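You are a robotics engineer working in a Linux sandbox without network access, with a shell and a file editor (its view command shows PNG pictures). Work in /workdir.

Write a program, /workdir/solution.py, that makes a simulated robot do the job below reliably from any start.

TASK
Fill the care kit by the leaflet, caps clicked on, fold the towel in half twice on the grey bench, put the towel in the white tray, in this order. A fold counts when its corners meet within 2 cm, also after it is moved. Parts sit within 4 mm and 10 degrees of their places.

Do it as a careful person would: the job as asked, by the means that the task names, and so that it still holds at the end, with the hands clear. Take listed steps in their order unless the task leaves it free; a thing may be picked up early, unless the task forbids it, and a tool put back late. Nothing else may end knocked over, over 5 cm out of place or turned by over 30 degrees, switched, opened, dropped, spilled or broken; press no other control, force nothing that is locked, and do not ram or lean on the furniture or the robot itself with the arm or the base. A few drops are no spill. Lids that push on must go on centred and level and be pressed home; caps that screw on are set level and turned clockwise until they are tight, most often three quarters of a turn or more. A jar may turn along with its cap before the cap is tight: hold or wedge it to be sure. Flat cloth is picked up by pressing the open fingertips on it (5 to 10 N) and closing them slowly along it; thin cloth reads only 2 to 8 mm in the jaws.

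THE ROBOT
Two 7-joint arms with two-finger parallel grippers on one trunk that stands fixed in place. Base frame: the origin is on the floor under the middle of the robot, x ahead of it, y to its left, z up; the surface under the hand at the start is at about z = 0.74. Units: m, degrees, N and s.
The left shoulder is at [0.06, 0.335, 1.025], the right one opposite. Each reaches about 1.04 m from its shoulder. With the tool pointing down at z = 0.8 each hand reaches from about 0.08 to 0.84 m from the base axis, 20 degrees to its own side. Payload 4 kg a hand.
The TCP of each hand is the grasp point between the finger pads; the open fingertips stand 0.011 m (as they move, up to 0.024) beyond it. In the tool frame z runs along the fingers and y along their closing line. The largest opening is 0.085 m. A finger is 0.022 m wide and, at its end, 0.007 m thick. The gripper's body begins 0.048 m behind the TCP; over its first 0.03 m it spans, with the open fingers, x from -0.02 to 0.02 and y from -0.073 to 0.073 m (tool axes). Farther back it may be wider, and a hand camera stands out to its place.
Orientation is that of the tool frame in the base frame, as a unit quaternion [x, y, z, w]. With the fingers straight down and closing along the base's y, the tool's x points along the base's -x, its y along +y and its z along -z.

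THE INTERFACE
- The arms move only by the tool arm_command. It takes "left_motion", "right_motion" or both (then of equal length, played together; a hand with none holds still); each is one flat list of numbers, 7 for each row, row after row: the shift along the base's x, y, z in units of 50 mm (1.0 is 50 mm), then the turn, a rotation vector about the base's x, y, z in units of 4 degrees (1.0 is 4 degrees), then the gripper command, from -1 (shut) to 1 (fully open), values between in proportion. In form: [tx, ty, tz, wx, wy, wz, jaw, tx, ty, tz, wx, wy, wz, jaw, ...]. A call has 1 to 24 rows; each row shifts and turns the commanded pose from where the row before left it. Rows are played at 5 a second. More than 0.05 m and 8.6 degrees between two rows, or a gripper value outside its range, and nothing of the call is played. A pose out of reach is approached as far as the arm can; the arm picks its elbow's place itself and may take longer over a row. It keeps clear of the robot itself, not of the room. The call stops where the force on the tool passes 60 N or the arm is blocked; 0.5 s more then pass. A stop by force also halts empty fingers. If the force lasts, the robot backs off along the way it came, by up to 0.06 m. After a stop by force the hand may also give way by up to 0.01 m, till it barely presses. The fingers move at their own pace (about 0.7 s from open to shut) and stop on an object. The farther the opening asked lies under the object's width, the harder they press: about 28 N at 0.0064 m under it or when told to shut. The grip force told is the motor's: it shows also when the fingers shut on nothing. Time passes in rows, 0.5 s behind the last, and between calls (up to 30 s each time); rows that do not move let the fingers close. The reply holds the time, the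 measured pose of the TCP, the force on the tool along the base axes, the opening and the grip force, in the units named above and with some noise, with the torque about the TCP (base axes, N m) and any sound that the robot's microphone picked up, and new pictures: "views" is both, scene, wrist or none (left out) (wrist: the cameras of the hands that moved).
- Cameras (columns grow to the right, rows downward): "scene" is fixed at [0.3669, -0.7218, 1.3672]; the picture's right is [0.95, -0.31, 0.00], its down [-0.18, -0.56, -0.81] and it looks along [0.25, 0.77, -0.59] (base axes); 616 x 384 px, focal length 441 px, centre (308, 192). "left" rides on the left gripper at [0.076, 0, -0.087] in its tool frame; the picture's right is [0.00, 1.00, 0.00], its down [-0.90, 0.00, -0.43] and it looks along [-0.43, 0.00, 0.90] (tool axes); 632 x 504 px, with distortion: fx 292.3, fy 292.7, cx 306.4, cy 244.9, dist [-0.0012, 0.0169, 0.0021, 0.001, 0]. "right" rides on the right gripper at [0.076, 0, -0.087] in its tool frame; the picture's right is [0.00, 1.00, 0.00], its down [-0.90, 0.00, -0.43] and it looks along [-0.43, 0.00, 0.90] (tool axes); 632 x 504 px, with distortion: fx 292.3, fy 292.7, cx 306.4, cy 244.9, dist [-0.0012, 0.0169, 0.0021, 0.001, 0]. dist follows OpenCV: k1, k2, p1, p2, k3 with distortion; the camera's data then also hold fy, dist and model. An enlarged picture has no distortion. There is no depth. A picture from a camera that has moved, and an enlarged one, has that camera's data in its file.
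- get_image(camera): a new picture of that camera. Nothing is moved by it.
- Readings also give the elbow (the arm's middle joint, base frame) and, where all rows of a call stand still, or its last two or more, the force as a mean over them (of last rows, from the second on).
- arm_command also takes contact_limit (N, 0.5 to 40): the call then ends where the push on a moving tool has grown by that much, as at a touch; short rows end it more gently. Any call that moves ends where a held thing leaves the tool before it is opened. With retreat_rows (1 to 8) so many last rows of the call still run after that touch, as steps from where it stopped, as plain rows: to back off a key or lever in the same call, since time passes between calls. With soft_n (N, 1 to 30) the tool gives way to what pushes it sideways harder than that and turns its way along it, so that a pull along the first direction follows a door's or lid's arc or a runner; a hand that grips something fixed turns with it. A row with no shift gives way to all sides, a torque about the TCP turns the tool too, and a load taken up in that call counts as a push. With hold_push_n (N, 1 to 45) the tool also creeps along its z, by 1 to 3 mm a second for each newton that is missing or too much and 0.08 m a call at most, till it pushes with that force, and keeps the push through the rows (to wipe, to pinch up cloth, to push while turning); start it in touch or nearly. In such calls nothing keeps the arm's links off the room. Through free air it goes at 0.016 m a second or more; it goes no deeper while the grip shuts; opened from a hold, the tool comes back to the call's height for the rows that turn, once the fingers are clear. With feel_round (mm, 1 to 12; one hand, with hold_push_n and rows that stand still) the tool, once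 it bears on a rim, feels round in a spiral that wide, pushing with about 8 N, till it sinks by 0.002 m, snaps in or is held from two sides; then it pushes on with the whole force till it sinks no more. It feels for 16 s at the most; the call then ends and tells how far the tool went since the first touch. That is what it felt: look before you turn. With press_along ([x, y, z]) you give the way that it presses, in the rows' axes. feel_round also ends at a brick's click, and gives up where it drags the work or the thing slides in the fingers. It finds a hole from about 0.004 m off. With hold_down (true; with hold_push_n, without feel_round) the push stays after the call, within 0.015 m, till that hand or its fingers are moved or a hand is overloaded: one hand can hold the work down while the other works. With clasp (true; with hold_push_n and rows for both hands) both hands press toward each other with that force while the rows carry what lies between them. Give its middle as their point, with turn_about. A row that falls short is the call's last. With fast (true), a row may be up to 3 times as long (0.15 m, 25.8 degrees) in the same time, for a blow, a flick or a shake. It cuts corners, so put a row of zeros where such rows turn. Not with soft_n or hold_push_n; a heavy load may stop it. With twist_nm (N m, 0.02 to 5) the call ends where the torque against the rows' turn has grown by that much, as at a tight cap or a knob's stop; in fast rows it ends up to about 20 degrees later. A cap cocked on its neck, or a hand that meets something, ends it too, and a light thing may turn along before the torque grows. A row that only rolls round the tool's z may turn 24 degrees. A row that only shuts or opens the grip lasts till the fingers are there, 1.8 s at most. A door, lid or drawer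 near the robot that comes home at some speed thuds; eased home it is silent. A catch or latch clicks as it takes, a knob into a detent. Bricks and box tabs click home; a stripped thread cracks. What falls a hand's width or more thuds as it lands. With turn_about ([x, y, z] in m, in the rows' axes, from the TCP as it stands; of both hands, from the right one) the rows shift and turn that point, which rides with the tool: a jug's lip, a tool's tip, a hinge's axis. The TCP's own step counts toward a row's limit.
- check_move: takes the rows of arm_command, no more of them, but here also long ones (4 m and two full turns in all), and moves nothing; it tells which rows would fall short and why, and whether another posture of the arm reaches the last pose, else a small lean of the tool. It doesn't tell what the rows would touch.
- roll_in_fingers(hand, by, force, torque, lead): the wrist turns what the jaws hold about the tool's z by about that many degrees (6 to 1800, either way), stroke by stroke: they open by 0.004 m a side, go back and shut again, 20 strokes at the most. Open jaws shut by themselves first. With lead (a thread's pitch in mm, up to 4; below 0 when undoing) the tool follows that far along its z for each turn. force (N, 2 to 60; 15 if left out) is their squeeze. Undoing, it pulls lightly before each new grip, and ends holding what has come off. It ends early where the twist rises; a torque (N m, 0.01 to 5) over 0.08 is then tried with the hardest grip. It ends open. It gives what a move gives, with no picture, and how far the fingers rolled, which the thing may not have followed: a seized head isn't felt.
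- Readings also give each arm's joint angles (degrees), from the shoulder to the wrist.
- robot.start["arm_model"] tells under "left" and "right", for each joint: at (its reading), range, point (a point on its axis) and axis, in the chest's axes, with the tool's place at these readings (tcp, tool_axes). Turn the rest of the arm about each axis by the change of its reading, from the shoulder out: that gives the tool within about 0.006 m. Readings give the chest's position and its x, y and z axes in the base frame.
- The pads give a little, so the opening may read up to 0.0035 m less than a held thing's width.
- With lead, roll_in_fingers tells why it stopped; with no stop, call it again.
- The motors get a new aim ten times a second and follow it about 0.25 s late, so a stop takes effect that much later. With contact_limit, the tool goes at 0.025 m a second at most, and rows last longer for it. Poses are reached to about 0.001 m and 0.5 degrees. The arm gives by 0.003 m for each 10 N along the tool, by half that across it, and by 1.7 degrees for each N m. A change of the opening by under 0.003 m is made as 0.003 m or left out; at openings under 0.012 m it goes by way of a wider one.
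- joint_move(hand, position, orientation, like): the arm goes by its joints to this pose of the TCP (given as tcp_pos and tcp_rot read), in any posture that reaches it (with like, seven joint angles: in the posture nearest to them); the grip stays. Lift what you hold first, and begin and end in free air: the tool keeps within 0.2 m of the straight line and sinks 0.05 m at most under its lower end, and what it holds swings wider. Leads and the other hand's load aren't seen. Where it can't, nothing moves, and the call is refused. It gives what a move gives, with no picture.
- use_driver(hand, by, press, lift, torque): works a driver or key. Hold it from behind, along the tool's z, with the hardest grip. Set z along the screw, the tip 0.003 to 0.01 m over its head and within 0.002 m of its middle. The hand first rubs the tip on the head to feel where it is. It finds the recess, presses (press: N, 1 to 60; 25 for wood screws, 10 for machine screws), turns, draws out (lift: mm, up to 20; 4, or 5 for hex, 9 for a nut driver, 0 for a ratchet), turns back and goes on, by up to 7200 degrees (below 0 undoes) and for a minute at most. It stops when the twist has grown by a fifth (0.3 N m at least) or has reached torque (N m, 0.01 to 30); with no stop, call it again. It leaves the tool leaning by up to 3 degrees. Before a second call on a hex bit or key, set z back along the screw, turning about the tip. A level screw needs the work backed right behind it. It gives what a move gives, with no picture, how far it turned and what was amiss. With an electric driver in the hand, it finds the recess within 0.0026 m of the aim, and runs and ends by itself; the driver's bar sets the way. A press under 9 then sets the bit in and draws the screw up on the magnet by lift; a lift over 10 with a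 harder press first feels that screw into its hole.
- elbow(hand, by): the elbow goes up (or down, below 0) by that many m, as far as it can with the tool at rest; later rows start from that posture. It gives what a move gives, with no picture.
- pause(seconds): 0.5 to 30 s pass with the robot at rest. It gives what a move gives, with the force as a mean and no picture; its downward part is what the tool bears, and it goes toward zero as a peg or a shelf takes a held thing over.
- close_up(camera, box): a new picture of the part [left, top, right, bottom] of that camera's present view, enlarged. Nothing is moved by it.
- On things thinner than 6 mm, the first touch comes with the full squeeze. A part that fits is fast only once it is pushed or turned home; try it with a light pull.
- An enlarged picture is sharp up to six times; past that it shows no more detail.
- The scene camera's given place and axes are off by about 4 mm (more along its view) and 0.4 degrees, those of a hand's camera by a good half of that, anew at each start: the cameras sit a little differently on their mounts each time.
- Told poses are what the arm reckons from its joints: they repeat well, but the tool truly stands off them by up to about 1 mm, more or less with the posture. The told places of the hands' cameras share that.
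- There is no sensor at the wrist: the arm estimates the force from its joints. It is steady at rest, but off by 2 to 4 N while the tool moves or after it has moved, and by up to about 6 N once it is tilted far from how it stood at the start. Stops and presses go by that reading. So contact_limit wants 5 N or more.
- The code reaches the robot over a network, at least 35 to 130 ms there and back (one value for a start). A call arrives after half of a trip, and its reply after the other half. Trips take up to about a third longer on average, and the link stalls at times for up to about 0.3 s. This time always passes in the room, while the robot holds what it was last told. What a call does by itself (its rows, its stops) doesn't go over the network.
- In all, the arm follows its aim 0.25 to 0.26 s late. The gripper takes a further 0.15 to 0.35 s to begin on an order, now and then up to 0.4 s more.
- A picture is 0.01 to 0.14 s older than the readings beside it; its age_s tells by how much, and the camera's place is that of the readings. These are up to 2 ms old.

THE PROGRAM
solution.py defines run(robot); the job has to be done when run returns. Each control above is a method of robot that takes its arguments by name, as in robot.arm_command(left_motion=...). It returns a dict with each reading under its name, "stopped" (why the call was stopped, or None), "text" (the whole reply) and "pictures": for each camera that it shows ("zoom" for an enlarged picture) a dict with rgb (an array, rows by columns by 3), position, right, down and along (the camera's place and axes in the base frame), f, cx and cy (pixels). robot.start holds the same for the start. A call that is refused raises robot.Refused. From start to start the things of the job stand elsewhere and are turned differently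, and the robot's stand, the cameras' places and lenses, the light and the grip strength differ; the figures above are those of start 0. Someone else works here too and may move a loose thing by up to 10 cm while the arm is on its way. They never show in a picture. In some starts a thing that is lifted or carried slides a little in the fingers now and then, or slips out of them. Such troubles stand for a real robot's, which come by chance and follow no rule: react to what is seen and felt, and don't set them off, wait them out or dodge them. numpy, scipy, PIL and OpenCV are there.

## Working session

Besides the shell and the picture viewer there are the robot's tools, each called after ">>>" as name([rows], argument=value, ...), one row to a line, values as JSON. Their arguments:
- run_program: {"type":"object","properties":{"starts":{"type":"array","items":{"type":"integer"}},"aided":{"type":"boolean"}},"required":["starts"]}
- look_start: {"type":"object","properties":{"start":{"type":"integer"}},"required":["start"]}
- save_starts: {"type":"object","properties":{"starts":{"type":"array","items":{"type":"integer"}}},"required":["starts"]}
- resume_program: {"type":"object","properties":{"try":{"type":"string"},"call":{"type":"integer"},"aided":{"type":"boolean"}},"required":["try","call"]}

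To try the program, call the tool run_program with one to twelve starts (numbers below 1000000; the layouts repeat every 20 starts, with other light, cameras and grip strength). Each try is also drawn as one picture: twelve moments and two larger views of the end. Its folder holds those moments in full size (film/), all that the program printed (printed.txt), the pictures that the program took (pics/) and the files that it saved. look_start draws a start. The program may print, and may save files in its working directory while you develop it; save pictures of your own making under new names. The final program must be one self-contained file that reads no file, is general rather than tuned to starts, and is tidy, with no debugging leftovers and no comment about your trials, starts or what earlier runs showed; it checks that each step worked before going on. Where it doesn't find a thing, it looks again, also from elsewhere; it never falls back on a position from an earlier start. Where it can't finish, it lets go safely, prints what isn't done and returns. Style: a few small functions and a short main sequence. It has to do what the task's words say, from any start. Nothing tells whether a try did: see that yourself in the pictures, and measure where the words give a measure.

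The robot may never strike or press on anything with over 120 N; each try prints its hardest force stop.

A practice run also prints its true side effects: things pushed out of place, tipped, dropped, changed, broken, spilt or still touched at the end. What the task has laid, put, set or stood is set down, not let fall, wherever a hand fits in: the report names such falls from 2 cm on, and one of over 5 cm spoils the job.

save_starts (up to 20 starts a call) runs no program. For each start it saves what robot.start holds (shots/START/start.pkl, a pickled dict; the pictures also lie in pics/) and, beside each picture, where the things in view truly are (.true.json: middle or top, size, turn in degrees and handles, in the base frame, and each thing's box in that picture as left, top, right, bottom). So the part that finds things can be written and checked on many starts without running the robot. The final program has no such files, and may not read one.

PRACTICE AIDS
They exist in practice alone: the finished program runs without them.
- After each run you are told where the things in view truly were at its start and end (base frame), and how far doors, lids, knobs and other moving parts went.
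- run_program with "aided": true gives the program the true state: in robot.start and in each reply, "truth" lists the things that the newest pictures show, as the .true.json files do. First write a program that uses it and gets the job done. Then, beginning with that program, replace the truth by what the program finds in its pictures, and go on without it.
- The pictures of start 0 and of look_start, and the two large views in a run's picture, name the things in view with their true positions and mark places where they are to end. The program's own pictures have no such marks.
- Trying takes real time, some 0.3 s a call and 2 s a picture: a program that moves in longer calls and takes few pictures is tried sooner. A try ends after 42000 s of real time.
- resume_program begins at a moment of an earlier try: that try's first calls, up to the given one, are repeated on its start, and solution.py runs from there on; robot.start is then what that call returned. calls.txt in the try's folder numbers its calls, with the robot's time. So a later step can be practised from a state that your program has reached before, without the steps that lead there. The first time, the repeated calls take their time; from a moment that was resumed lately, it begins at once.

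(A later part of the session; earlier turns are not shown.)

```bash
cd /workdir; cat src/c_towel.py
```

```text
# ---------------------------------------------------------------- the towel

TOWEL_SIDE = 0.297
PLY = 0.0012
PRESS = 9.0
BITE = 0.044
OVERHANG = 0.027
TILT, FLAT = 45.0, 72.0
AHEAD, DEPTH = 0.028, 0.022
LIP = 0.003
STRADDLE = 0.028
DIAGONAL = TOWEL_SIDE / np.sqrt(2)
THICKNESS = {1: (0.0008, 0.00215), 2: (0.0021, 0.006)}
X, Y = np.eye(2)


class Spoilt(Exception):
    """The towel is not held or does not lie as it should."""


def bench_edges(corner, camera):
    """The bench's front and left edges, from the corner where they meet; from outside, its side would confuse."""
    x, y = to_frame(corner, camera)
    run = np.linspace(0.01, 0.4, 60)
    return [(0, -s, BENCH_Z, 1, 0) for s in run[:60 if x > 0 else 1]] + [(s, 0, BENCH_Z, 0, -1) for s in run[:60 if y < 0 else 1]]


def find_bench(picture):
    """The bench's front left corner as a frame, or None."""
    plan = Plan((0.4, 0.3), 0.45, 0.004, BENCH_Z)
    pale = np.clip((plan.draw(picture, balanced(picture)[..., 2].copy()) - 0.55) / 0.25, 0, 1)
    clear = ndimage.minimum_filter(in_view(picture, project(picture, plan.points)), 7)
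    front, left = [clear * sign * ndimage.gaussian_filter(pale, 1.0, order=order) for sign, order in ((1, (1, 0)), (-1, (0, 1)))]
    strength = np.minimum(ndimage.uniform_filter1d(front, 31, axis=1, origin=15), ndimage.uniform_filter1d(left, 31, axis=0, origin=-15))
    return np.r_[plan.place(np.unravel_index(strength.argmax(), strength.shape)), 0.0] if strength.max() > 0.1 else None


def warmth(picture, white=None):
    rgb = balanced(picture, white)
    return np.log(rgb[..., 0] / rgb[..., 2])


def towel_mask(picture, white=None):
    """The orange patches of a picture with their paler sheen, but without the wooden floor."""
    warm = warmth(picture, white)
    core = cv2.erode((warm > 0.85).astype(np.uint8), np.ones((3, 3))) > 0
    mask = core.copy()
    for level in (0.7, 0.55, 0.42, 0.3):
        labels, count = ndimage.label(warm > level)
        sizes = np.bincount(labels.ravel())
        share = np.bincount(labels[mask], minlength=count + 1) / np.maximum(sizes, 1)
        share[0] = 0.0
        mask |= share[labels] > (0.2 if level > 0.6 else 0.65)
    return mask.astype(np.float32)


def lowest_point(picture, white, place, reach):
    """The pixel of the towel's lowest point in a picture, within reach of a place."""
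    scale = picture["f"] / np.linalg.norm(place - picture["position"])
    labels = ndimage.label(towel_mask(picture, white), np.ones((3, 3)))[0]
    pixels = np.argwhere((labels > 0) & (np.bincount(labels.ravel())[labels] > 300))[:, ::-1] + 0.5
    pixels = pixels[np.linalg.norm(pixels - project(picture, place), axis=1) < reach * scale]
    if not len(pixels):
        raise Spoilt("no corner hangs from the left hand")
    return pixels[pixels[:, 1] > pixels[:, 1].max() - 0.001 * scale].mean(axis=0) + [0.0, 0.001 * scale]


def outline(plan, mask):
    """The outline of the largest patch, counter-clockwise, one point a millimetre, and its area."""
    contours, _ = cv2.findContours((mask > 0.5).astype(np.uint8), cv2.RETR_EXTERNAL, cv2.CHAIN_APPROX_NONE)
    if not contours:
        return None, 0.0
    points = plan.place(max(contours, key=cv2.contourArea)[:, 0, ::-1])
    area = 0.5 * np.sum(points[:, 0] * np.roll(points[:, 1], -1) - points[:, 1] * np.roll(points[:, 0], -1))
    points = ndimage.gaussian_filter1d(points[::1 if area > 0 else -1], 1.5, axis=0, mode="wrap")
    points = np.vstack([points, points[:1]])
    run = np.r_[0, np.cumsum(np.linalg.norm(np.diff(points, axis=0), axis=1))]
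    even = np.arange(0, max(run[-1], 0.002), 0.001)
    return np.stack([np.interp(even, run, points[:, k]) for k in (0, 1)], axis=1), abs(area)


def line_through(points):
    """A point and the direction of the best line, and the points' scatter about it."""
    middle = points.mean(axis=0)
    direction = np.linalg.svd(points - middle, full_matrices=False)[2][0]
    direction *= np.sign(direction @ (points[-1] - points[0])) or 1.0
    return middle, direction, np.std((points - middle) @ across(direction))


def crossing(p, u, q, v):
    return p + u * ((q - p) @ across(v)) / (u @ across(v))


class Tip:
    """A convex bend of the outline, with how much it looks like a corner of the towel."""

    def __init__(self, points, index):
        self.index = index
        before = line_through(stretch_of(points, index - 45, 40))
        after = line_through(stretch_of(points, index + 6, 40))
        self.angle = 180.0 - wrap(bearing(after[1]) - bearing(before[1]))
        self.inward = unit(across(before[1]) + across(after[1]))
        self.place = points[index]
        self.quality = 0.0
        if 50 < self.angle < 135:
            apex = crossing(*before[:2], *after[:2])
            gap = np.linalg.norm(apex - points[index])
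            self.quality = np.exp(-0.5 * (((self.angle - 90) / 14) ** 2 + (max(gap - 0.003, 0) / 0.004) ** 2
                                          + (max(before[2], after[2]) / 0.0015) ** 2))
            if gap < 0.006:
                self.place = apex


def tips(points):
    if points is None or len(points) < 100:
        return []
    ahead, behind = np.roll(points, -16, axis=0) - points, points - np.roll(points, 16, axis=0)
    turn = np.degrees(np.arctan2(behind[:, 0] * ahead[:, 1] - behind[:, 1] * ahead[:, 0], (ahead * behind).sum(axis=1)))
    peaks = (turn == ndimage.maximum_filter1d(turn, 31, mode="wrap")) & (turn > 28)
    return [Tip(points, int(i)) for i in np.flatnonzero(peaks)]


def tip_near(points, place, inward, reach):
    """The outermost tip of an outline near a place, or None."""
    found = [t for t in tips(points) if t.inward @ inward > 0.7 and np.linalg.norm(t.place - place) < reach]
    print("   corner", [((t.place * 1000).round().tolist(), round(t.angle), round(float(t.quality), 2)) for t in found])
    return min(found, key=lambda t: t.place @ inward, default=None)


def stretch_of(points, first, count):
    """So many points of the outline from the first on, backward if the count is negative."""
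    return points.take(range(first, first + count, np.sign(count)), axis=0, mode="wrap")


def bulge(points):
    """How far a stretch of the outline strays from its chord."""
    return np.abs((points - points[0]) @ across(unit(points[-1] - points[0]))).max()


def near_corners(points, found):
    """The near left and near right corners, if a whole edge runs between them and the right side edge is straight; else None."""
    for right in found:
        if 68 < right.angle < 100 and right.quality > 0.3 and abs(bearing(right.inward) - 45) < 30 \
                and bulge(stretch_of(points, right.index, 110)) < 0.008:
            for left in found:
                run, span = (right.index - left.index) % len(points), np.linalg.norm(left.place - right.place)
                if 0.272 < span < 0.31 and run < 325 and 60 < left.angle < 115 and bulge(stretch_of(points, left.index, run)) < 0.03:
                    return [Corner(h, t.place, wrap(bearing(t.inward) + SIDE[h] * 45)) for h, t in zip(HANDS, (left, right))]
    return None


def outermost(points, corner, reach):
    """The point of the outline that lies farthest out at a corner, within reach of it, and how much of the corner is missing there."""
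    axes = np.array([corner.point(1, 0), corner.point(0, 1)]) - corner.place
    near = [] if points is None else points[np.linalg.norm(points - corner.place, axis=1) < reach]
    if not len(near):
        raise Spoilt("a corner is not where it should be")
    place = near[(near @ axes.sum(axis=0)).argmin()]
    local = (points - place) @ axes.T
    edges = [local[(np.abs(local[:, k] - 0.055) < 0.025) & (local[:, 1 - k] < 0.02), 1 - k] for k in (0, 1)]
    return place, -0.707 * sum(np.median(edge) for edge in edges if len(edge))


def grips(points, found, combed):
    """Pairs of tips to lift the towel by, each with its worth; from the first to the second the towel is on the left.
    A whole edge is best. A corner and a point of one of its edges bring a whole edge out; once the towel is combed,
    its nearest tip is a corner. A heap is taken by its longest, sharpest lobes."""
    middle, area = points.mean(axis=0), cv2.contourArea(points.astype(np.float32))
    for a in found:
        for b in found:
            run, span = (b.index - a.index) % len(points), np.linalg.norm(b.place - a.place)
            if 0.25 < span < 0.325 and run < 350 and bulge(stretch_of(points, a.index, run)) < 0.025 and area > 0.05 \
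                    and max(abs(a.angle - 90), abs(b.angle - 90)) < 28 and max(a.quality, b.quality) > 0.3:
                yield 3 + a.quality + b.quality - abs(span - TOWEL_SIDE) / 0.04, a, b
            elif 0.08 < span and run < len(points) / 2:
                lobes = sum(min(np.linalg.norm(t.place - middle), 0.13) - max(t.angle, 45) / 1000 for t in (a, b))
                yield 10 * lobes - 5 * span - 0.6, a, b
        trailing = combed and a.angle < 115 and a.place[0] < points[:, 0].min() + 0.005
        for way in (1, -1) * int(trailing or a.quality > 0.35):
            arm = next((n for n in range(60, 260, 5) if bulge(stretch_of(points, a.index, way * n)) > 0.004 + 3e-5 * n), 260)
            if arm > 125 or trailing:
                b = Tip(points, (a.index + way * np.clip(arm - 20, 115, 210)) % len(points))
                b.inward, b.quality = 0.707 * across(way * unit(b.place - a.place)), 0.0
                yield (1 + 0.5 * max(a.quality, trailing) + arm / 400 + 0.15 * (b.place[1] > a.place[1]), *(a, b)[::way])


def ranked(points, found, combed):
    """The grips with their worth, the best first. The near edge, which was combed last, is the likeliest to be clean."""
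    options = []
    for worth, a, b in grips(points, found, combed):
        for grip in (Grip(a, b, 1.0), Grip(b, a, -1.0)):
            _, angle, _, inward = grip.line()
            options += [(worth + 0.3 * inward[0] * (worth > 1) - 0.02 * abs(angle - 90) / 90, grip)] * int(abs(angle - 90) < 115)
    return sorted(options, key=lambda option: -option[0])


def quad(points):
    """The outline's outermost points toward its four corners: near left, near right, far left, far right."""
    turn = cv2.minAreaRect((points * 1000).astype(np.float32))[2]
    ahead = heading((turn + 45) % 90 - 45)
    return np.array([points[np.argmax(points @ (x * ahead + y * across(ahead)))] for x in (-1, 1) for y in (1, -1)])


def touch_pose(xy, up, yaw, lean, opening):
    """The pose with the lowest edge of the fingertips up above the bench at xy."""
    p = pose(at_height(xy, BENCH_Z + up), yaw, lean, opening)
    return changed(p, 0.009 * np.sin(np.radians(np.linalg.norm(lean))) * UP - finger_length(opening) * rotation(p).apply(UP))


def level_pose(hand, xy, up, yaw, opening=0.0, lean=(0.0, 0.0)):
    """The touch pose, leant further as the arm's reach needs; open fingertips stay level."""
    away = unit(xy - SHOULDER[hand][:2])
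    p = within_reach(hand, touch_pose(xy, up, yaw, lean, opening), heading(yaw) * np.sign(heading(yaw) @ away) if opening else away)
    return touch_pose(xy, up, yaw, p[4:6], opening)


def pad_pose(corner, layers):
    """The left hand with its open fingertips one behind the other just inside a near left corner of so many layers."""
    p = touch_pose(corner.point(0.06, 0.047), layers * PLY, 270 + corner.angle, (0.0, 0.0), OPEN)
    return within_reach("left", p, heading(corner.angle))


def fingertip(p, side=0.0):
    """The point between the fingertips or, with a side, the end of that pad."""
    return p[:3] + rotation(p).apply([0.0, side * p[6] / 2, finger_length(p[6])])


def opened(p, opening, side=0.0):
    """The pose with another opening in which that fingertip keeps its place."""
    new = changed(p, opening=opening)
    return changed(new, fingertip(p, side) - fingertip(new, side))


def face_pose(hand, xy, up, angle, opening=0.0, tilt=TILT, roll=0.0, back=0.0):
    """The hand at its own side of the towel, whose side edges run at angle, with the fingers leant inward
    by tilt and backward by back. The end of the lower pad is up above the bench at xy."""
    p = pose(UP, 180 + angle + SIDE[hand] * roll, tilt * heading(angle - SIDE[hand] * 90) - back * heading(angle), opening)
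    return changed(p, at_height(xy, BENCH_Z + up) - fingertip(p, -SIDE[hand]))


def eased(hand, poses_of):
    """The poses that poses_of gives for the least backward lean at which the arm is at ease in them all."""
    options = map(poses_of, sorted(range(-20, 40), key=abs))
    return next((poses for poses in options if all(at_ease(hand, p) for p in poses)), poses_of(0))


def easy_face_pose(hand, xy, up, angle, tilt=TILT, roll=0.0, back=0.0):
    return eased(hand, lambda more: [face_pose(hand, xy, up, angle, 0.0, tilt, roll, back + more)])[0]


class Corner:
    """A near corner of the towel on a hand's side."""

    def __init__(self, hand, place, angle):
        self.hand, self.place, self.angle = hand, place, angle

    def point(self, ahead, inward):
        return self.place + ahead * heading(self.angle) + inward * heading(self.angle - SIDE[self.hand] * 90)


class Grip:
    """A tip for each hand. The towel lies to the right of the line from the right hand to the left one, if the way is 1."""
    inset = {"left": 0.026, "right": 0.026}

    def __init__(self, left, right, way):
        self.ends, self.way = {"left": left, "right": right}, way

    def line(self):
        """Centre, angle and span of two pinches just inside the tips, and the direction into the towel."""
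        left, right = [t.place + self.inset[h] * t.inward for h, t in self.ends.items()]
        return (left + right) / 2, 90 + wrap(bearing(left - right) - 90), np.linalg.norm(left - right), -self.way * across(unit(left - right))
```

```bash
cd /workdir; cat src/d_fold.py; cat src/e_main.py
```

```text
class Pinches:
    """Both hands upright on a line of the towel. The line's angle is the bearing from the right hand to the left."""
    length = TOWEL_SIDE - BITE

    def __init__(self, centre, angle, span, end_centre):
        self.span, self.turn, self.room = span, {}, 0.155
        for hand in HANDS:
            ends = [(a, easy_yaw(hand, self.point(hand, c, a))) for c, a in ((centre, angle), (end_centre, 90))]
            twist = {turn: max(abs(a + turn - easy) for a, easy in ends) for turn in range(-360, 541, 180)}
            outward = [turn for turn in twist if (turn % 360 == 180) == (hand == "left") and twist[turn] < 140]
            turn = min(outward or twist, key=twist.get)
            self.turn[hand] = min([turn + skew for skew in (0, 15, -15, 30, -30, 45, -45)], key=lambda t: max(
                18, np.linalg.norm(level_pose(hand, self.point(hand, centre, angle), 0.0, angle + t, BITE)[4:6])))
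            self.room = self.room if outward else 0.22

    def point(self, hand, centre, angle):
        return centre + SIDE[hand] * self.span / 2 * heading(angle)

    def poses(self, centre, angle, up, opening=0.0, tilt=(0.0, 0.0)):
        """The hands lean apart as they need room."""
        apart = np.clip((self.room - self.span) * 160, 0, 18)
        return {h: level_pose(h, self.point(h, centre, angle), up, angle + turn, opening,
                              tilt - SIDE[h] * apart * heading(angle + turn) * np.sign(heading(turn)[0]))
                for h, turn in self.turn.items()}

    def hanging(self, x, y, up):
        return self.poses(np.array([x, y - 0.4 * max(0.26 - self.span, 0.0)]), 90, up, tilt=X * np.clip((x - 0.26) * 200, -20, 0))


class Faces:
    """Both hands on the corners of an edge, which they hold from the sides by its faces."""
    length = TOWEL_SIDE - AHEAD
    span = TOWEL_SIDE - 2 * DEPTH - 0.012

    def poses(self, centre, angle, up, turned):
        """The hands roll, so that the towel leaves them ahead (turned 0), downward (1) or backward (2)."""
        tilt = TILT + np.interp(turned, [0.0, 1.0, 1.5], [0, 10, -5])
        return {h: easy_face_pose(h, centre + SIDE[h] * self.span / 2 * heading(angle), up, angle - 90, tilt, 80 * turned, 8 * turned)
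                for h in HANDS}

    def hanging(self, x, y, up):
        return self.poses(np.array([x, y]), 90, up, 1.0)


def laying_way(centre, diagonal):
    """Poses of the right hand, which holds the folded towel by its corners, from over a place in the tray till it lies there."""
    end = centre - (DIAGONAL / 2 - STRADDLE) * heading(diagonal)
    return [{"right": level_pose("right", end + along * heading(diagonal), FLOOR_Z - BENCH_Z + up, diagonal + 180)}
            for along, up in ((0.16, 0.3), (0.16, 0.165), (0.11, 0.13), (0.06, 0.085), (0.02, 0.035), (0.0, 0.003))]


class Towel:
    def __init__(self, arms):
        self.arms = arms
        self.front = self.left = self.spot = None

    # ------------------------------------------------------------ looking

    def view(self, target, distance, yaw, lean=9.0, off_axis=16.5, outward=None, **others):
        """The left hand's picture of a place on the bench."""
        p = within_reach("left", view_pose("left", at_height(target, BENCH_Z), distance, yaw, lean, off_axis), outward)
        self.arms.move({"left": p, **others}, step=0.05, rest=1, views="wrist")
        return self.arms.seen("left")

    def survey_bench(self):
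        """Measure the bench's front and left edges, and the left camera's mounting."""
        for target, yaw in (((0.42, 0.28), 270), ((0.35, 0.25), 180), ((0.45, 0.5), 270), ((0.45, 0.1), 270)):
            pictures = [self.view(target, 0.52, yaw)]
            guess = find_bench(pictures[0])
            if guess is None:
                continue
            pictures += [self.view(guess[:2] + place, 0.26, yaw, 0, 20, X)
                         for place, yaw in (((0.14, -0.05), 270), ((0.07, -0.1), 180), ((0.14, -0.06), 90))]
            corner, mount, share = fit_edges(bench_edges, [dict(p, rgb=p["rgb"][..., 2:].repeat(3, axis=2)) for p in pictures],
                                             guess, np.zeros(6), 0.012)
            print("bench", corner.round(4).tolist(), (mount * 1000).round(1), round(share, 2))
            if share > 0.6:
                self.arms.mount["left"] = mount
                self.front, self.left = from_frame(corner, [0.0, -0.15])[0], from_frame(corner, [0.12, 0.0])[1]
                self.spot = np.array([np.clip(0.36, self.front + 0.035, self.front + 0.085) + TOWEL_SIDE / 2, self.left - 0.17])
                return
        raise Failed("the bench's edges were not found")

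    def park(self, y):
        """The right hand's waiting pose. A twisted arm is lifted and brought there at once."""
        arms, p = self.arms, pose([0.48, y, BENCH_Z + 0.28], 205)
        if arms.twisted("right"):
            here = arms.pose["right"]
            arms.go("right", within_reach("right", changed(here, -0.04 * np.r_[Y, 0.0], z=max(here[2], BENCH_Z + 0.22), opening=OPEN)), step=0.05)
            arms.untwist("right", p)
        return p

    def shape(self, picture, centre, half):
        """Outline and area of the towel round a place. Beyond the bench's edges, the floor is of a warm colour too."""
        plan = Plan(centre, half, 0.001, BENCH_Z + 0.003)
        on_bench = (plan.points[..., 0] > self.front + 0.003) & (plan.points[..., 1] < self.left - 0.003)
        return outline(plan, plan.draw(picture, warmth(picture)) > np.where(on_bench, 0.45, 0.85))

    def shape_below(self, place, distance):
        """The towel's outline round a place, seen from straight above."""
        points = self.shape(self.view(place, distance, 270, 0, 20, X), place, 0.7 * distance)[0]
        self.note("find")
        if points is None:
            raise Spoilt("the towel is not where it should be")
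        return points

    def look(self, centre, room=0.0):
        """Outline and area of the towel, seen from above."""
        yaw = min((180, 270), key=lambda y: abs(y - self.arms.pose["left"][3]))
        picture = self.view(centre, 0.45, yaw, right=self.park(min(centre[1] - 0.38, -0.25) - room))
        self.arms.untwist("right")
        return self.shape(picture, centre, 0.35)

    def locate(self):
        """The towel's outline and area from right above it. It is looked for where it is laid out, then round about."""
        for place in self.spot + [(0.0, -0.02), (0.0, -0.25), (0.2, 0.0), (-0.15, 0.0)]:
            points, area = self.look(place)
            if area > 0.004:
                middle = points.mean(axis=0)
                return self.look(middle) if np.linalg.norm(middle - place) > 0.08 else (points, area)
        raise Failed("the towel was not found on the bench")

    def find(self, corner, reach):
        """The corner as it is seen from straight above."""
        tip = tip_near(self.shape_below(corner.point(0.02, 0.02), 0.24), corner.place, heading(corner.angle - SIDE[corner.hand] * 45), reach)
        if tip is None:
            raise Spoilt("a corner is not where it should be")
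        return Corner(corner.hand, tip.place, wrap(bearing(tip.inward) + SIDE[corner.hand] * 45))

    # ------------------------------------------------------------ handling cloth

    def sweep(self, poses, opening, sides):
        """Work the fingers slowly to an opening while one fingertip of each hand keeps its place."""
        paths, steps = {}, int(max(abs(opening - p[6]) for p in poses.values()) / 0.007) + 1
        for h, p in poses.items():
            gaps = p[6] + np.clip(np.arange(-1, steps + 2) / steps, 0, 1) * (opening - p[6])
            sway = 0.0006 * rotation(p).apply([1.0, 0.0, 0.0])
            paths[h] = [changed(opened(p, gaps[k], sides[h]), sway * (k % 2), opening=gaps[k + 1]) for k in range(steps + 2)]
        if self.arms.play(paths):
            self.arms.move({h: path[-1] for h, path in paths.items()}, rest=2)

    def press(self, poses, force):
        """Set the fingertips down. Returns the poses in which they press with that force."""
        arms = self.arms
        arms.move({h: changed(p, 0.025 * UP) for h, p in poses.items()}, step=0.025, rest=2)
        free = {h: arms.force(h)[2] for h in poses}
        poses = {h: changed(p, -(0.001 + 0.0003 * force) * UP) for h, p in poses.items()}
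        arms.move({h: changed(p, 0.012 * UP) for h, p in poses.items()}, poses, step=0.02, rest=2)
        return {h: changed(p, np.clip((arms.force(h)[2] - free[h] - force) * 0.0003, -0.003, 0.006) * UP) for h, p in poses.items()}

    def glide(self, *goals, speed=0.02, rest=0, **options):
        """Move through the goals with a gentle start and stop, so that the towel does not swing."""
        hands = list(goals[0])
        nodes = np.array([[self.arms.pose[h] for h in hands]] + [[goal[h] for h in hands] for goal in goals])
        spans = np.abs(np.diff(nodes, axis=0))
        cost = np.maximum(np.linalg.norm(spans[..., :3], axis=-1) / speed,
                          (spans[..., 3] + np.linalg.norm(spans[..., 4:6], axis=-1)) / 8).max(axis=1)
        run = np.r_[0, np.cumsum(cost + 1e-6)]
        pace = np.r_[np.convolve(np.ones(int(np.ceil(run[-1]))), np.ones(4) / 4), np.zeros(rest)]
        reached = np.cumsum(pace) / pace.sum() * run[-1]
        return self.arms.play({h: [np.array([np.interp(r, run, column) for column in nodes[:, k].T]) for r in reached]
                               for k, h in enumerate(hands)}, **options)

    def gripping(self, hand):
        return self.arms.pose[hand][6] == 0.0 and self.arms.width(hand) > 0.0005

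    def carry(self, *goals, **options):
        """Glide with the towel in every hand that moves."""
        why = self.glide(*goals, **options)
        if why or not all(map(self.gripping, goals[0])):
            raise Spoilt(why or "the towel is not in the fingers")

    def let_go(self, hands, opening):
        """Open the fingers, draw them back and go up."""
        arms = self.arms
        arms.move({h: changed(arms.pose[h], opening=opening) for h in hands}, rest=1)
        back = {h: changed(arms.pose[h], -0.05 * rotation(arms.pose[h]).apply(UP)) for h in hands}
        arms.move(back, {h: within_reach(h, changed(p, 0.05 * UP)) for h, p in back.items()}, step=0.025)

    def withdraw(self, uppers, way=0.035, rise=0.003):
        """Lift the upper fingers, which are on these sides, and draw the lower ones out from under the towel."""
        arms = self.arms
        self.sweep({h: arms.pose[h] for h in uppers}, 0.018, {h: -side for h, side in uppers.items()})
        back = {h: within_reach(h, changed(arms.pose[h], at_height(-way * unit(arms.pose[h][4:6]), rise))) for h in uppers}
        arms.move(back, step=0.012)
        arms.move({h: within_reach(h, changed(p, 0.08 * UP)) for h, p in back.items()}, rest=1)
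        self.note("off")

    def put_down(self):
        """Let go of the towel, in the middle of the free part of the bench if the hands hold it up, and go up."""
        arms = self.arms
        shut = [h for h in HANDS if arms.pose[h][6] == 0.0]
        ends = [fingertip(arms.pose[h]) for h in shut if self.gripping(h)]
        if any(end[2] > BENCH_Z + 0.04 for end in ends):
            middle = np.mean(ends, axis=0)
            shift = at_height(self.spot - middle[:2], 0.0)
            self.glide(*[{h: within_reach(h, changed(arms.pose[h], step)) for h in shut} for step in (
                0.04 * UP, shift - 0.06 * np.r_[X, 0.0] + 0.04 * UP, shift + np.r_[0.06 * X, BENCH_Z + 0.05 - middle[2]])], speed=0.03)
        if shut:
            self.let_go(shut, 0.05)

    def push(self, stops, force):
        """Set the left hand's open fingertips on the towel and take it through the stops, each a dict of poses by hand."""
        arms, start = self.arms, stops[0]["left"]
        arms.go("left", changed(start, 0.1 * UP), step=0.05)
        arms.untwist("left")
        sunk = self.press({"left": start}, force)["left"][:3] - start[:3]
        self.glide(*[dict(stop, left=changed(stop["left"], sunk)) for stop in stops], speed=0.015)
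        arms.go("left", changed(stops[-1]["left"], 0.02 * UP), changed(stops[-1]["left"], 0.08 * UP), step=0.03)
        self.note("slid")

    def take_left(self, x, layers):
        """The left hand, held nearly flat, gets a finger under what sticks out over the left edge, and shuts on it.
        If that is not as thick as so many layers, it lets go again. Returns whether it holds them."""
        arms, low = self.arms, -0.026 - 0.0035 * layers

        def under(out, up, tilt=FLAT):
            return face_pose("left", np.array([x, self.left + out]), up, 0.0, 0.07, tilt)

        arms.go("left", under(0.05, 0.09, 40), under(0.065, 0.03), under(0.055, low), step=0.04)
        arms.go("left", under(LIP, low), under(LIP, 0.001), step=0.012, rest=1)
        self.note("under")
        self.sweep({"left": arms.pose["left"]}, 0.0, {"left": -1.0})
        arms.go("left", arms.pose["left"], rest=1)
        self.note("gripped")
        if THICKNESS[layers][0] < arms.width("left") < THICKNESS[layers][1]:
            return True
        self.sweep({"left": arms.pose["left"]}, 0.03, {"left": -1.0})
        arms.go("left", under(0.06, -0.01), under(0.065, 0.03), under(0.05, 0.09, 40), step=0.025)
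        return False

    def take_over_edge(self, corner, layers, ahead, follow=None):
        """Pull the near left corner out over the bench's left edge, and take all layers of the side edge so far ahead of it.
        A right hand that holds the towel follows by the pose that follow gives. Returns the corner's place."""
        end = Corner("left", np.array([max(corner.place[0], 0.31, self.front + 0.05), self.left + OVERHANG]), 0.0)
        for _ in range(3):
            stops = [{"left": pad_pose(c, layers)} for c in (corner, end)]
            if follow:
                stops[0]["right"], stops[1]["right"] = self.arms.pose["right"], follow(end)
            self.push(stops, 6.0)
            points = self.shape_below(end.point(0.02, 0.035), 0.24)
            x = points[np.abs(points[:, 1] - self.left + 0.012) < 0.012, 0].min(initial=end.place[0])
            y = np.median(points[(np.abs(points[:, 0] - x - ahead) < 0.008) & (points[:, 1] > self.left - 0.08), 1].max(initial=-9.0))
            print("   edge", round(x - end.place[0], 3), "overhang", round(y - self.left, 3))
            if y < self.left - 0.08 or abs(x - end.place[0]) > 0.05:
                break
            corner = Corner("left", np.array([x, y]), 0.0)
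            if 0.013 < y - self.left < 0.04 and self.take_left(x + ahead, layers):
                return np.array([x, end.place[1]])
        raise Spoilt("the left hand did not get the towel's edge")

    def take_right(self, corner):
        """The left hand pinches the right side edge up. The right hand looks at the corner that then hangs free
        from two sides, and shuts on it."""
        arms, yaw = self.arms, 270 + corner.angle
        pinch = touch_pose(corner.point(0.07 + BITE / 2, 0.028), PLY, yaw, (0.0, 0.0), BITE)
< truncated lines 259-263 >
...ck)
            return [changed(p, tip + rotation(p).apply(np.add([AHEAD, 0.0, DEPTH], shift)) - fingertip(p), opening=0.07) for shift in shifts]

        wait, *views = eased("right", lambda back: round_tip(back, (0.03, 0.0, -0.13), (-0.01, 0.025, -0.07), (-0.01, -0.025, -0.07)))
        arms.move({"left": changed(pinch, 0.08 * UP), "right": wait}, step=0.05)
        self.sweep(self.press({"left": pinch}, PRESS), 0.0, {"left": -1.0})
        self.carry({"left": lifted})
        pictures, pixels = [], []
        for view in views:
            arms.go("right", view, step=0.025, rest=2, views="wrist")
            self.note("flank")
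            wide = arms.seen("right")
            pictures.append(arms.close_up("right", wide, tip, 0.055))
            pixels.append(lowest_point(pictures[-1], bench_colour(wide), tip, 0.05))
        expected, (tip, miss) = tip, triangulate(pictures, pixels, tip)
        print("   flank", ((tip - expected) * 1000).round().tolist(), round(miss * 1000, 1))
        self.note("tip", tip)
        if miss > 0.004 or np.linalg.norm(tip - expected) > 0.05 or tip[2] < BENCH_Z + 0.01:
            raise Spoilt("no corner hangs from the left hand")
        before, grip = eased("right", lambda back: round_tip(back, (0.0, 0.0, -0.05), (0.0, 0.0, 0.0)))
        arms.go("right", before, grip, step=0.015, rest=1, contact_limit=15)
        arms.go("right", changed(grip, opening=0.0), rest=1)
        self.note("rightgrip")
        self.let_go(["left"], 0.04)
        self.carry({"right": easy_face_pose("right", corner.point(AHEAD - 0.01, DEPTH + 0.01), 0.022, corner.angle)})

    # ------------------------------------------------------------ spreading

    def raised(self, hold, centre, angle):
        """The way up from two pinches to where the towel hangs free."""
        top = np.array([self.front + 0.08, self.spot[1]])
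        return [hold.poses(centre + share * (top - centre), angle + share * (90 - angle), up)
                for share, up in ((0.3, 0.16), (0.65, 0.26))] + [hold.hanging(*top, hold.length + 0.047)]

    def approach(self, hold, centre, angle):
        """The way to just above two pinches."""
        poses = hold.poses(centre, angle, 0.1, BITE)
        return {h: within_reach(h, changed(p, at_height(0.03 * SIDE[h] * heading(angle), 0.08))) for h, p in poses.items()}, poses

    def choose_grip(self, options, skip):
        """The best pair of tips that the hands can take and lay out, after skipping so many."""
        usable = []
        for worth, grip in options[:12]:
            centre, angle, span, _ = grip.line()
            hold = Pinches(centre, angle, span, self.spot)
            ok = self.arms.reaches(*self.approach(hold, centre, angle), hold.poses(centre, angle, 0.0, BITE), *self.raised(hold, centre, angle))
            print("option", round(worth, 2), (centre * 1000).round().tolist(), round(angle), round(span, 3), hold.turn, ok)
            usable += [(grip, hold)] * ok
            if len(usable) > skip:
                break
        if not usable:
            raise Failed("the towel shows no edge that the hands can take")
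        return usable[-1]

    def comb(self, hold):
        """Pull the hanging towel taut between the hands, and draw it onto the bench over the front edge."""
        arms, y, top = self.arms, self.spot[1], hold.length + 0.047
        self.note("lifted")
        before = hold.span - np.linalg.norm(fingertip(arms.pose["left"]) - fingertip(arms.pose["right"]))
        hold.span += 0.12
        arms.move(hold.hanging(self.front + 0.08, y, top), step=0.005, contact_limit=5)
        hold.span = before + np.linalg.norm(fingertip(arms.pose["left"]) - fingertip(arms.pose["right"])) - 0.005
        print("span", round(hold.span, 3))
        self.carry(hold.hanging(self.front + 0.06, y, top))
        self.carry(*[hold.hanging(self.front + x, y, up) for x, up in ((-0.035, top - 0.02), (-0.035, top - 0.11), (0.12, 0.09))],
                   hold.hanging(self.spot[0] - TOWEL_SIDE / 2 + hold.length - 0.015, y, 0.055), rest=1)
        self.note("drawn")

    def lay_out(self, grip, hold):
        """Pinch the towel up by two tips, comb it and let go. The inner fingers keep their place as they shut."""
        arms = self.arms
        above, near = self.approach(hold, *grip.line()[:2])
        arms.move(above, step=0.05)
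        for hand in HANDS:
            arms.untwist(hand)
        arms.move(near, step=0.05, rest=2, views="wrist")
        grip.ends = {h: t.quality > 0.1 and tip_near(self.shape(arms.seen(h), t.place, 0.16)[0], t.place, t.inward, 0.015) or t
                     for h, t in grip.ends.items()}
        centre, angle, hold.span, inward = grip.line()
        poses = self.press(hold.poses(centre, angle, PLY / 2, BITE, inward * np.degrees(PLY / BITE)), PRESS)
        self.note("pressed")
        self.sweep(poses, 0.0, {h: np.round(rotation(p).apply([0.0, 1.0, 0.0])[:2] @ inward * 0.7) for h, p in poses.items()})
        self.note("shut")
        hold.span -= 0.008
        self.carry(hold.poses(centre + inward * BITE / 2, angle, 0.04), speed=0.02)
        self.carry(*self.raised(hold, centre, angle), speed=0.04)
        self.comb(hold)
        self.glide(hold.hanging(arms.pose["left"][0] + 0.02, self.spot[1], 0.005), rest=1)
        self.let_go(HANDS, 0.06)

    def spread(self):
        """Lay the towel out till its near corners are clean. Returns them."""
        best, stalled, combed = 0.0, 0, False
        for _ in range(4):
            points, area = self.locate()
            self.note(f"look area {area:.4f}")
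            best, stalled = max(best, area), 0 if area > best + 0.003 or area > 0.078 else stalled + 1
            found = [t for t in tips(points) if t.place[0] > self.front + 0.003 and t.place[1] < self.left - 0.003]
            print([((t.place * 1000).round().tolist(), round(t.angle), round(float(t.quality), 2)) for t in found if t.angle < 125])
            corners = near_corners(points, found)
            if corners and area > 0.052:
                return corners
            try:
                self.lay_out(*self.choose_grip(ranked(points, found, combed), stalled // 2 % 2))
                combed = True
            except Spoilt as trouble:
                print("SPOILT", trouble)
                self.put_down()
                combed = False
        raise Failed("the towel could not be spread out")

    # ------------------------------------------------------------ folding

    def take_edge(self, left, right):
        """Take the near corners by their faces, the right one first, and lift the towel."""
        arms, hold = self.arms, Faces()
        self.take_right(self.find(right, 0.03))
        self.note("right off")
        self.take_over_edge(self.find(left, 0.06), 1, AHEAD, lambda end: easy_face_pose("right", end.point(AHEAD, 0.262), 0.022, 0.0))
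        self.note("left off")
        ends = [fingertip(arms.pose[h])[:2] for h in HANDS]
        centre, angle, top = np.mean(ends, axis=0), bearing(ends[0] - ends[1]), np.array([self.front + 0.08, self.spot[1]])
        self.carry({h: changed(arms.pose[h], 0.015 * UP) for h in HANDS}, hold.poses(centre, angle, 0.04, 0.0))
        self.note("held")
        self.carry(*[hold.poses(centre + share * (top - centre), angle + share * (90 - angle), up, turned)
                     for share, up, turned in ((0.3, 0.16, 0.8), (1.0, hold.length + 0.047, 1.0))], speed=0.04)
        return hold

    def first_fold(self, hold):
        """Draw the towel onto the bench and lay its far edge, which the hands hold, onto the near one. If its corners
        are not clean, it is laid back. The hands stop short by what the corners creep on when they are let go."""
        arms, radius = self.arms, TOWEL_SIDE / 2 - AHEAD
        self.comb(hold)
        near = {h: fingertip(arms.pose[h])[:2] + (0.045 - hold.length) * X + SIDE[h] * 0.02 * Y for h in HANDS}
        uneven = (hold.span + 0.005 + 2 * DEPTH - TOWEL_SIDE) / 2

        def arc(turn):
            left, right = near["left"] + 0.008 * X, near["right"] - 0.002 * X
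            along, ahead = unit(left - right), AHEAD + radius * (1 + heading(turn)[0])
            return hold.poses((left + right) / 2 - ahead * across(along) + uneven * along, bearing(along),
                              0.011 + 0.7 * radius * heading(turn)[1], np.interp(turn, [8, 45, 75, 170], [1.5, 1.0, 1.0, 0.0]))

        for turns, reach in (((45, 60, 75, 90, 105), 0.09), ((120, 140), 0.04)):
            self.carry(*map(arc, turns), rest=1, views="wrist")
            self.note("arc")
            seen = {h: outermost(self.shape(arms.seen(h), near[h], 0.16)[0], Corner(h, near[h], 0.0), reach) for h in HANDS}
            near = {h: place for h, (place, _) in seen.items()}
            self.note("near", seen)
        if max(gap for _, gap in seen.values()) > 0.013 or not 0.272 < np.linalg.norm(near["left"] - near["right"]) < 0.31 \
                or abs(uneven) > 0.008:
            self.carry(*map(arc, (120, 90, 60, 45, 25, 8)), speed=0.03)
            raise Spoilt("the corners are not clean")
        self.carry(arc(155), arc(168), arc(180), speed=0.012, rest=1)
        self.note("landed")
        self.withdraw(SIDE)

    def second_fold(self, ahead=0.06, early=False):
        """Pull the left end over the bench's edge, grip it there and lay it onto the right end. Returns the corners there."""
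        arms = self.arms
        points, area = self.look(self.spot - 0.075 * X, 0.3)
        corners = quad(points)
        self.note("FOLD1")
        print("quad", (corners * 1000).round().tolist(), np.round(cv2.minAreaRect((points * 1000).astype(np.float32))[1]), round(area, 4))
        angle = bearing(corners[0] - corners[1]) - 90
        end = self.take_over_edge(Corner("left", self.find(Corner("left", corners[0], angle), 0.03).place, angle), 2, ahead)
        self.note("left off")
        start, near = fingertip(arms.pose["left"])[:2], end - (TOWEL_SIDE - 0.008) * Y

        def arc(turn):
            angle, share = bearing(end - near) - 90, (1 - heading(turn)[0]) / 2
            goal = Corner("right", near, angle).point(ahead, end[1] - start[1])
            up, tilt = 0.105 * heading(turn)[1], 90 - turn
            if early:
                up, tilt = min(up, 0.105 * np.interp(share, [0, 0.08, 0.55], [0, 0.28, 1])), np.interp(turn, [10, 85], [FLAT, -40])
            return {"left": face_pose("left", start + share * (goal - start), 0.014 + up, angle * turn / 180, 0.0, np.clip(tilt, -40, FLAT))}

        for turns, reach in ((range(15, 106, 15), 0.06), ((120, 135, 150), 0.03)):
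            self.carry(*map(arc, turns), rest=1, views="wrist")
            self.note("arc2")
            seen = tip_near(self.shape(arms.seen("left"), near, 0.16)[0], near, unit(X + Y), reach)
            near = seen.place + [0.002, 0.003] if seen else near
            self.note("stack", near)
        self.carry(arc(165), arc(180), speed=0.012, rest=1)
        self.note("over")
        self.withdraw({"left": -1.0})
        return Corner("right", near, bearing(end - near) - 90)

    # ------------------------------------------------------------ stowing

    def pat(self, xy, floor, yaw):
        """Press the folded towel flat at a place with the right hand's shut fingertips."""
        p = level_pose("right", xy, floor + 4 * PLY, yaw)
        self.arms.go("right", changed(p, 0.06 * UP), step=0.05)
        self.press({"right": p}, 12.0)
        self.arms.go("right", changed(p, 0.02 * UP), changed(p, 0.06 * UP), step=0.03, rest=1)
        self.note("patted")

    def pick_folded(self, corners):
        """The right hand presses the four corners flat, and shuts across them so that they rise in one pleat."""
        arms = self.arms
        corners = self.find(corners, 0.04)
        self.note("FOLD2")
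        diagonal, yaw = heading(corners.angle + 45), corners.angle + 225
        arms.go("left", pose([0.42, self.left + 0.12, BENCH_Z + 0.3], 240), step=0.05)
        self.pat(corners.place + 0.016 * diagonal, 0.0, yaw)
        grip = level_pose("right", corners.place + STRADDLE * diagonal, 0.0, yaw, OPEN)
        arms.go("right", changed(grip, 0.06 * UP))
        self.sweep(self.press({"right": grip}, 5.0), 0.0, {"right": 0.0})
        self.note("straddled")
        self.carry(*[{"right": level_pose("right", corners.place + along * diagonal, up, yaw)}
                     for along, up in ((0.035, 0.03), (0.08, 0.12), (0.13, 0.2), (0.13, 0.3))], speed=0.03)
        self.note("hung")

    def lay_in(self, tray):
        """Lay the towel that hangs in the right hand into the tray's empty part, with its corners away from the foam."""
        arms, centre = self.arms, from_frame(tray, POCKET)
        easy = easy_yaw("right", centre) - 180
        diagonal = easy + min((wrap(tray[2] + side - easy) for side in (45, 135)), key=abs)
        way = laying_way(centre, diagonal)
        self.carry(way[0], speed=0.03, rest=2)
        self.note("overtray")
        self.carry(*way[1:], speed=0.018, rest=1)
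        self.note("laid")
        self.sweep({"right": arms.pose["right"]}, 0.06, {"right": 0.0})
        arms.go("right", changed(arms.pose["right"], 0.06 * UP), step=0.02, rest=1)
        self.note("freed")
        self.flatten(centre - DIAGONAL / 2 * heading(diagonal), diagonal)

    def flatten(self, corner, diagonal):
        """Draw the pleat apart with the fingertips, and pat the corners."""
        floor, yaw = FLOOR_Z - BENCH_Z, diagonal + 180
        p = level_pose("right", corner + 0.06 * heading(diagonal), floor + 4 * PLY, yaw, 0.045)
        self.arms.go("right", changed(p, 0.055 * UP))
        self.sweep(self.press({"right": p}, 4.0), OPEN, {"right": 0.0})
        self.arms.go("right", changed(self.arms.pose["right"], 0.06 * UP), step=0.03, rest=1)
        self.note("unpinched")
        self.pat(corner + 0.018 * heading(diagonal), floor, yaw)


# ---------------------------------------------------------------- the job

def fold_and_stow(towel, kit, undone):
    """Fold the towel twice and lay it in the tray. What goes wrong is put down and begun anew."""
    towel.survey_bench()
    for _ in range(4):
        undone[:] = STEPS[1:]
        try:
            towel.first_fold(towel.take_edge(*towel.spread()))
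            corners = towel.second_fold()
            undone.pop(0)
            tray = kit.locate_tray()
            towel.pick_folded(corners)
            towel.lay_in(tray)
            return undone.clear()
        except Spoilt as trouble:
            print("Beginning anew:", trouble)
            towel.put_down()
    raise Failed("the towel went wrong again and again")


def run(robot):
    arms = Arms(robot)
    kit, towel, undone = Kit(arms), Towel(arms), list(STEPS)
    try:
        kit.fill()
        fold_and_stow(towel, kit, undone)
    except (Failed, robot.Refused) as why:
        print(f"Not done: {', '.join(undone)} ({why}).")
```

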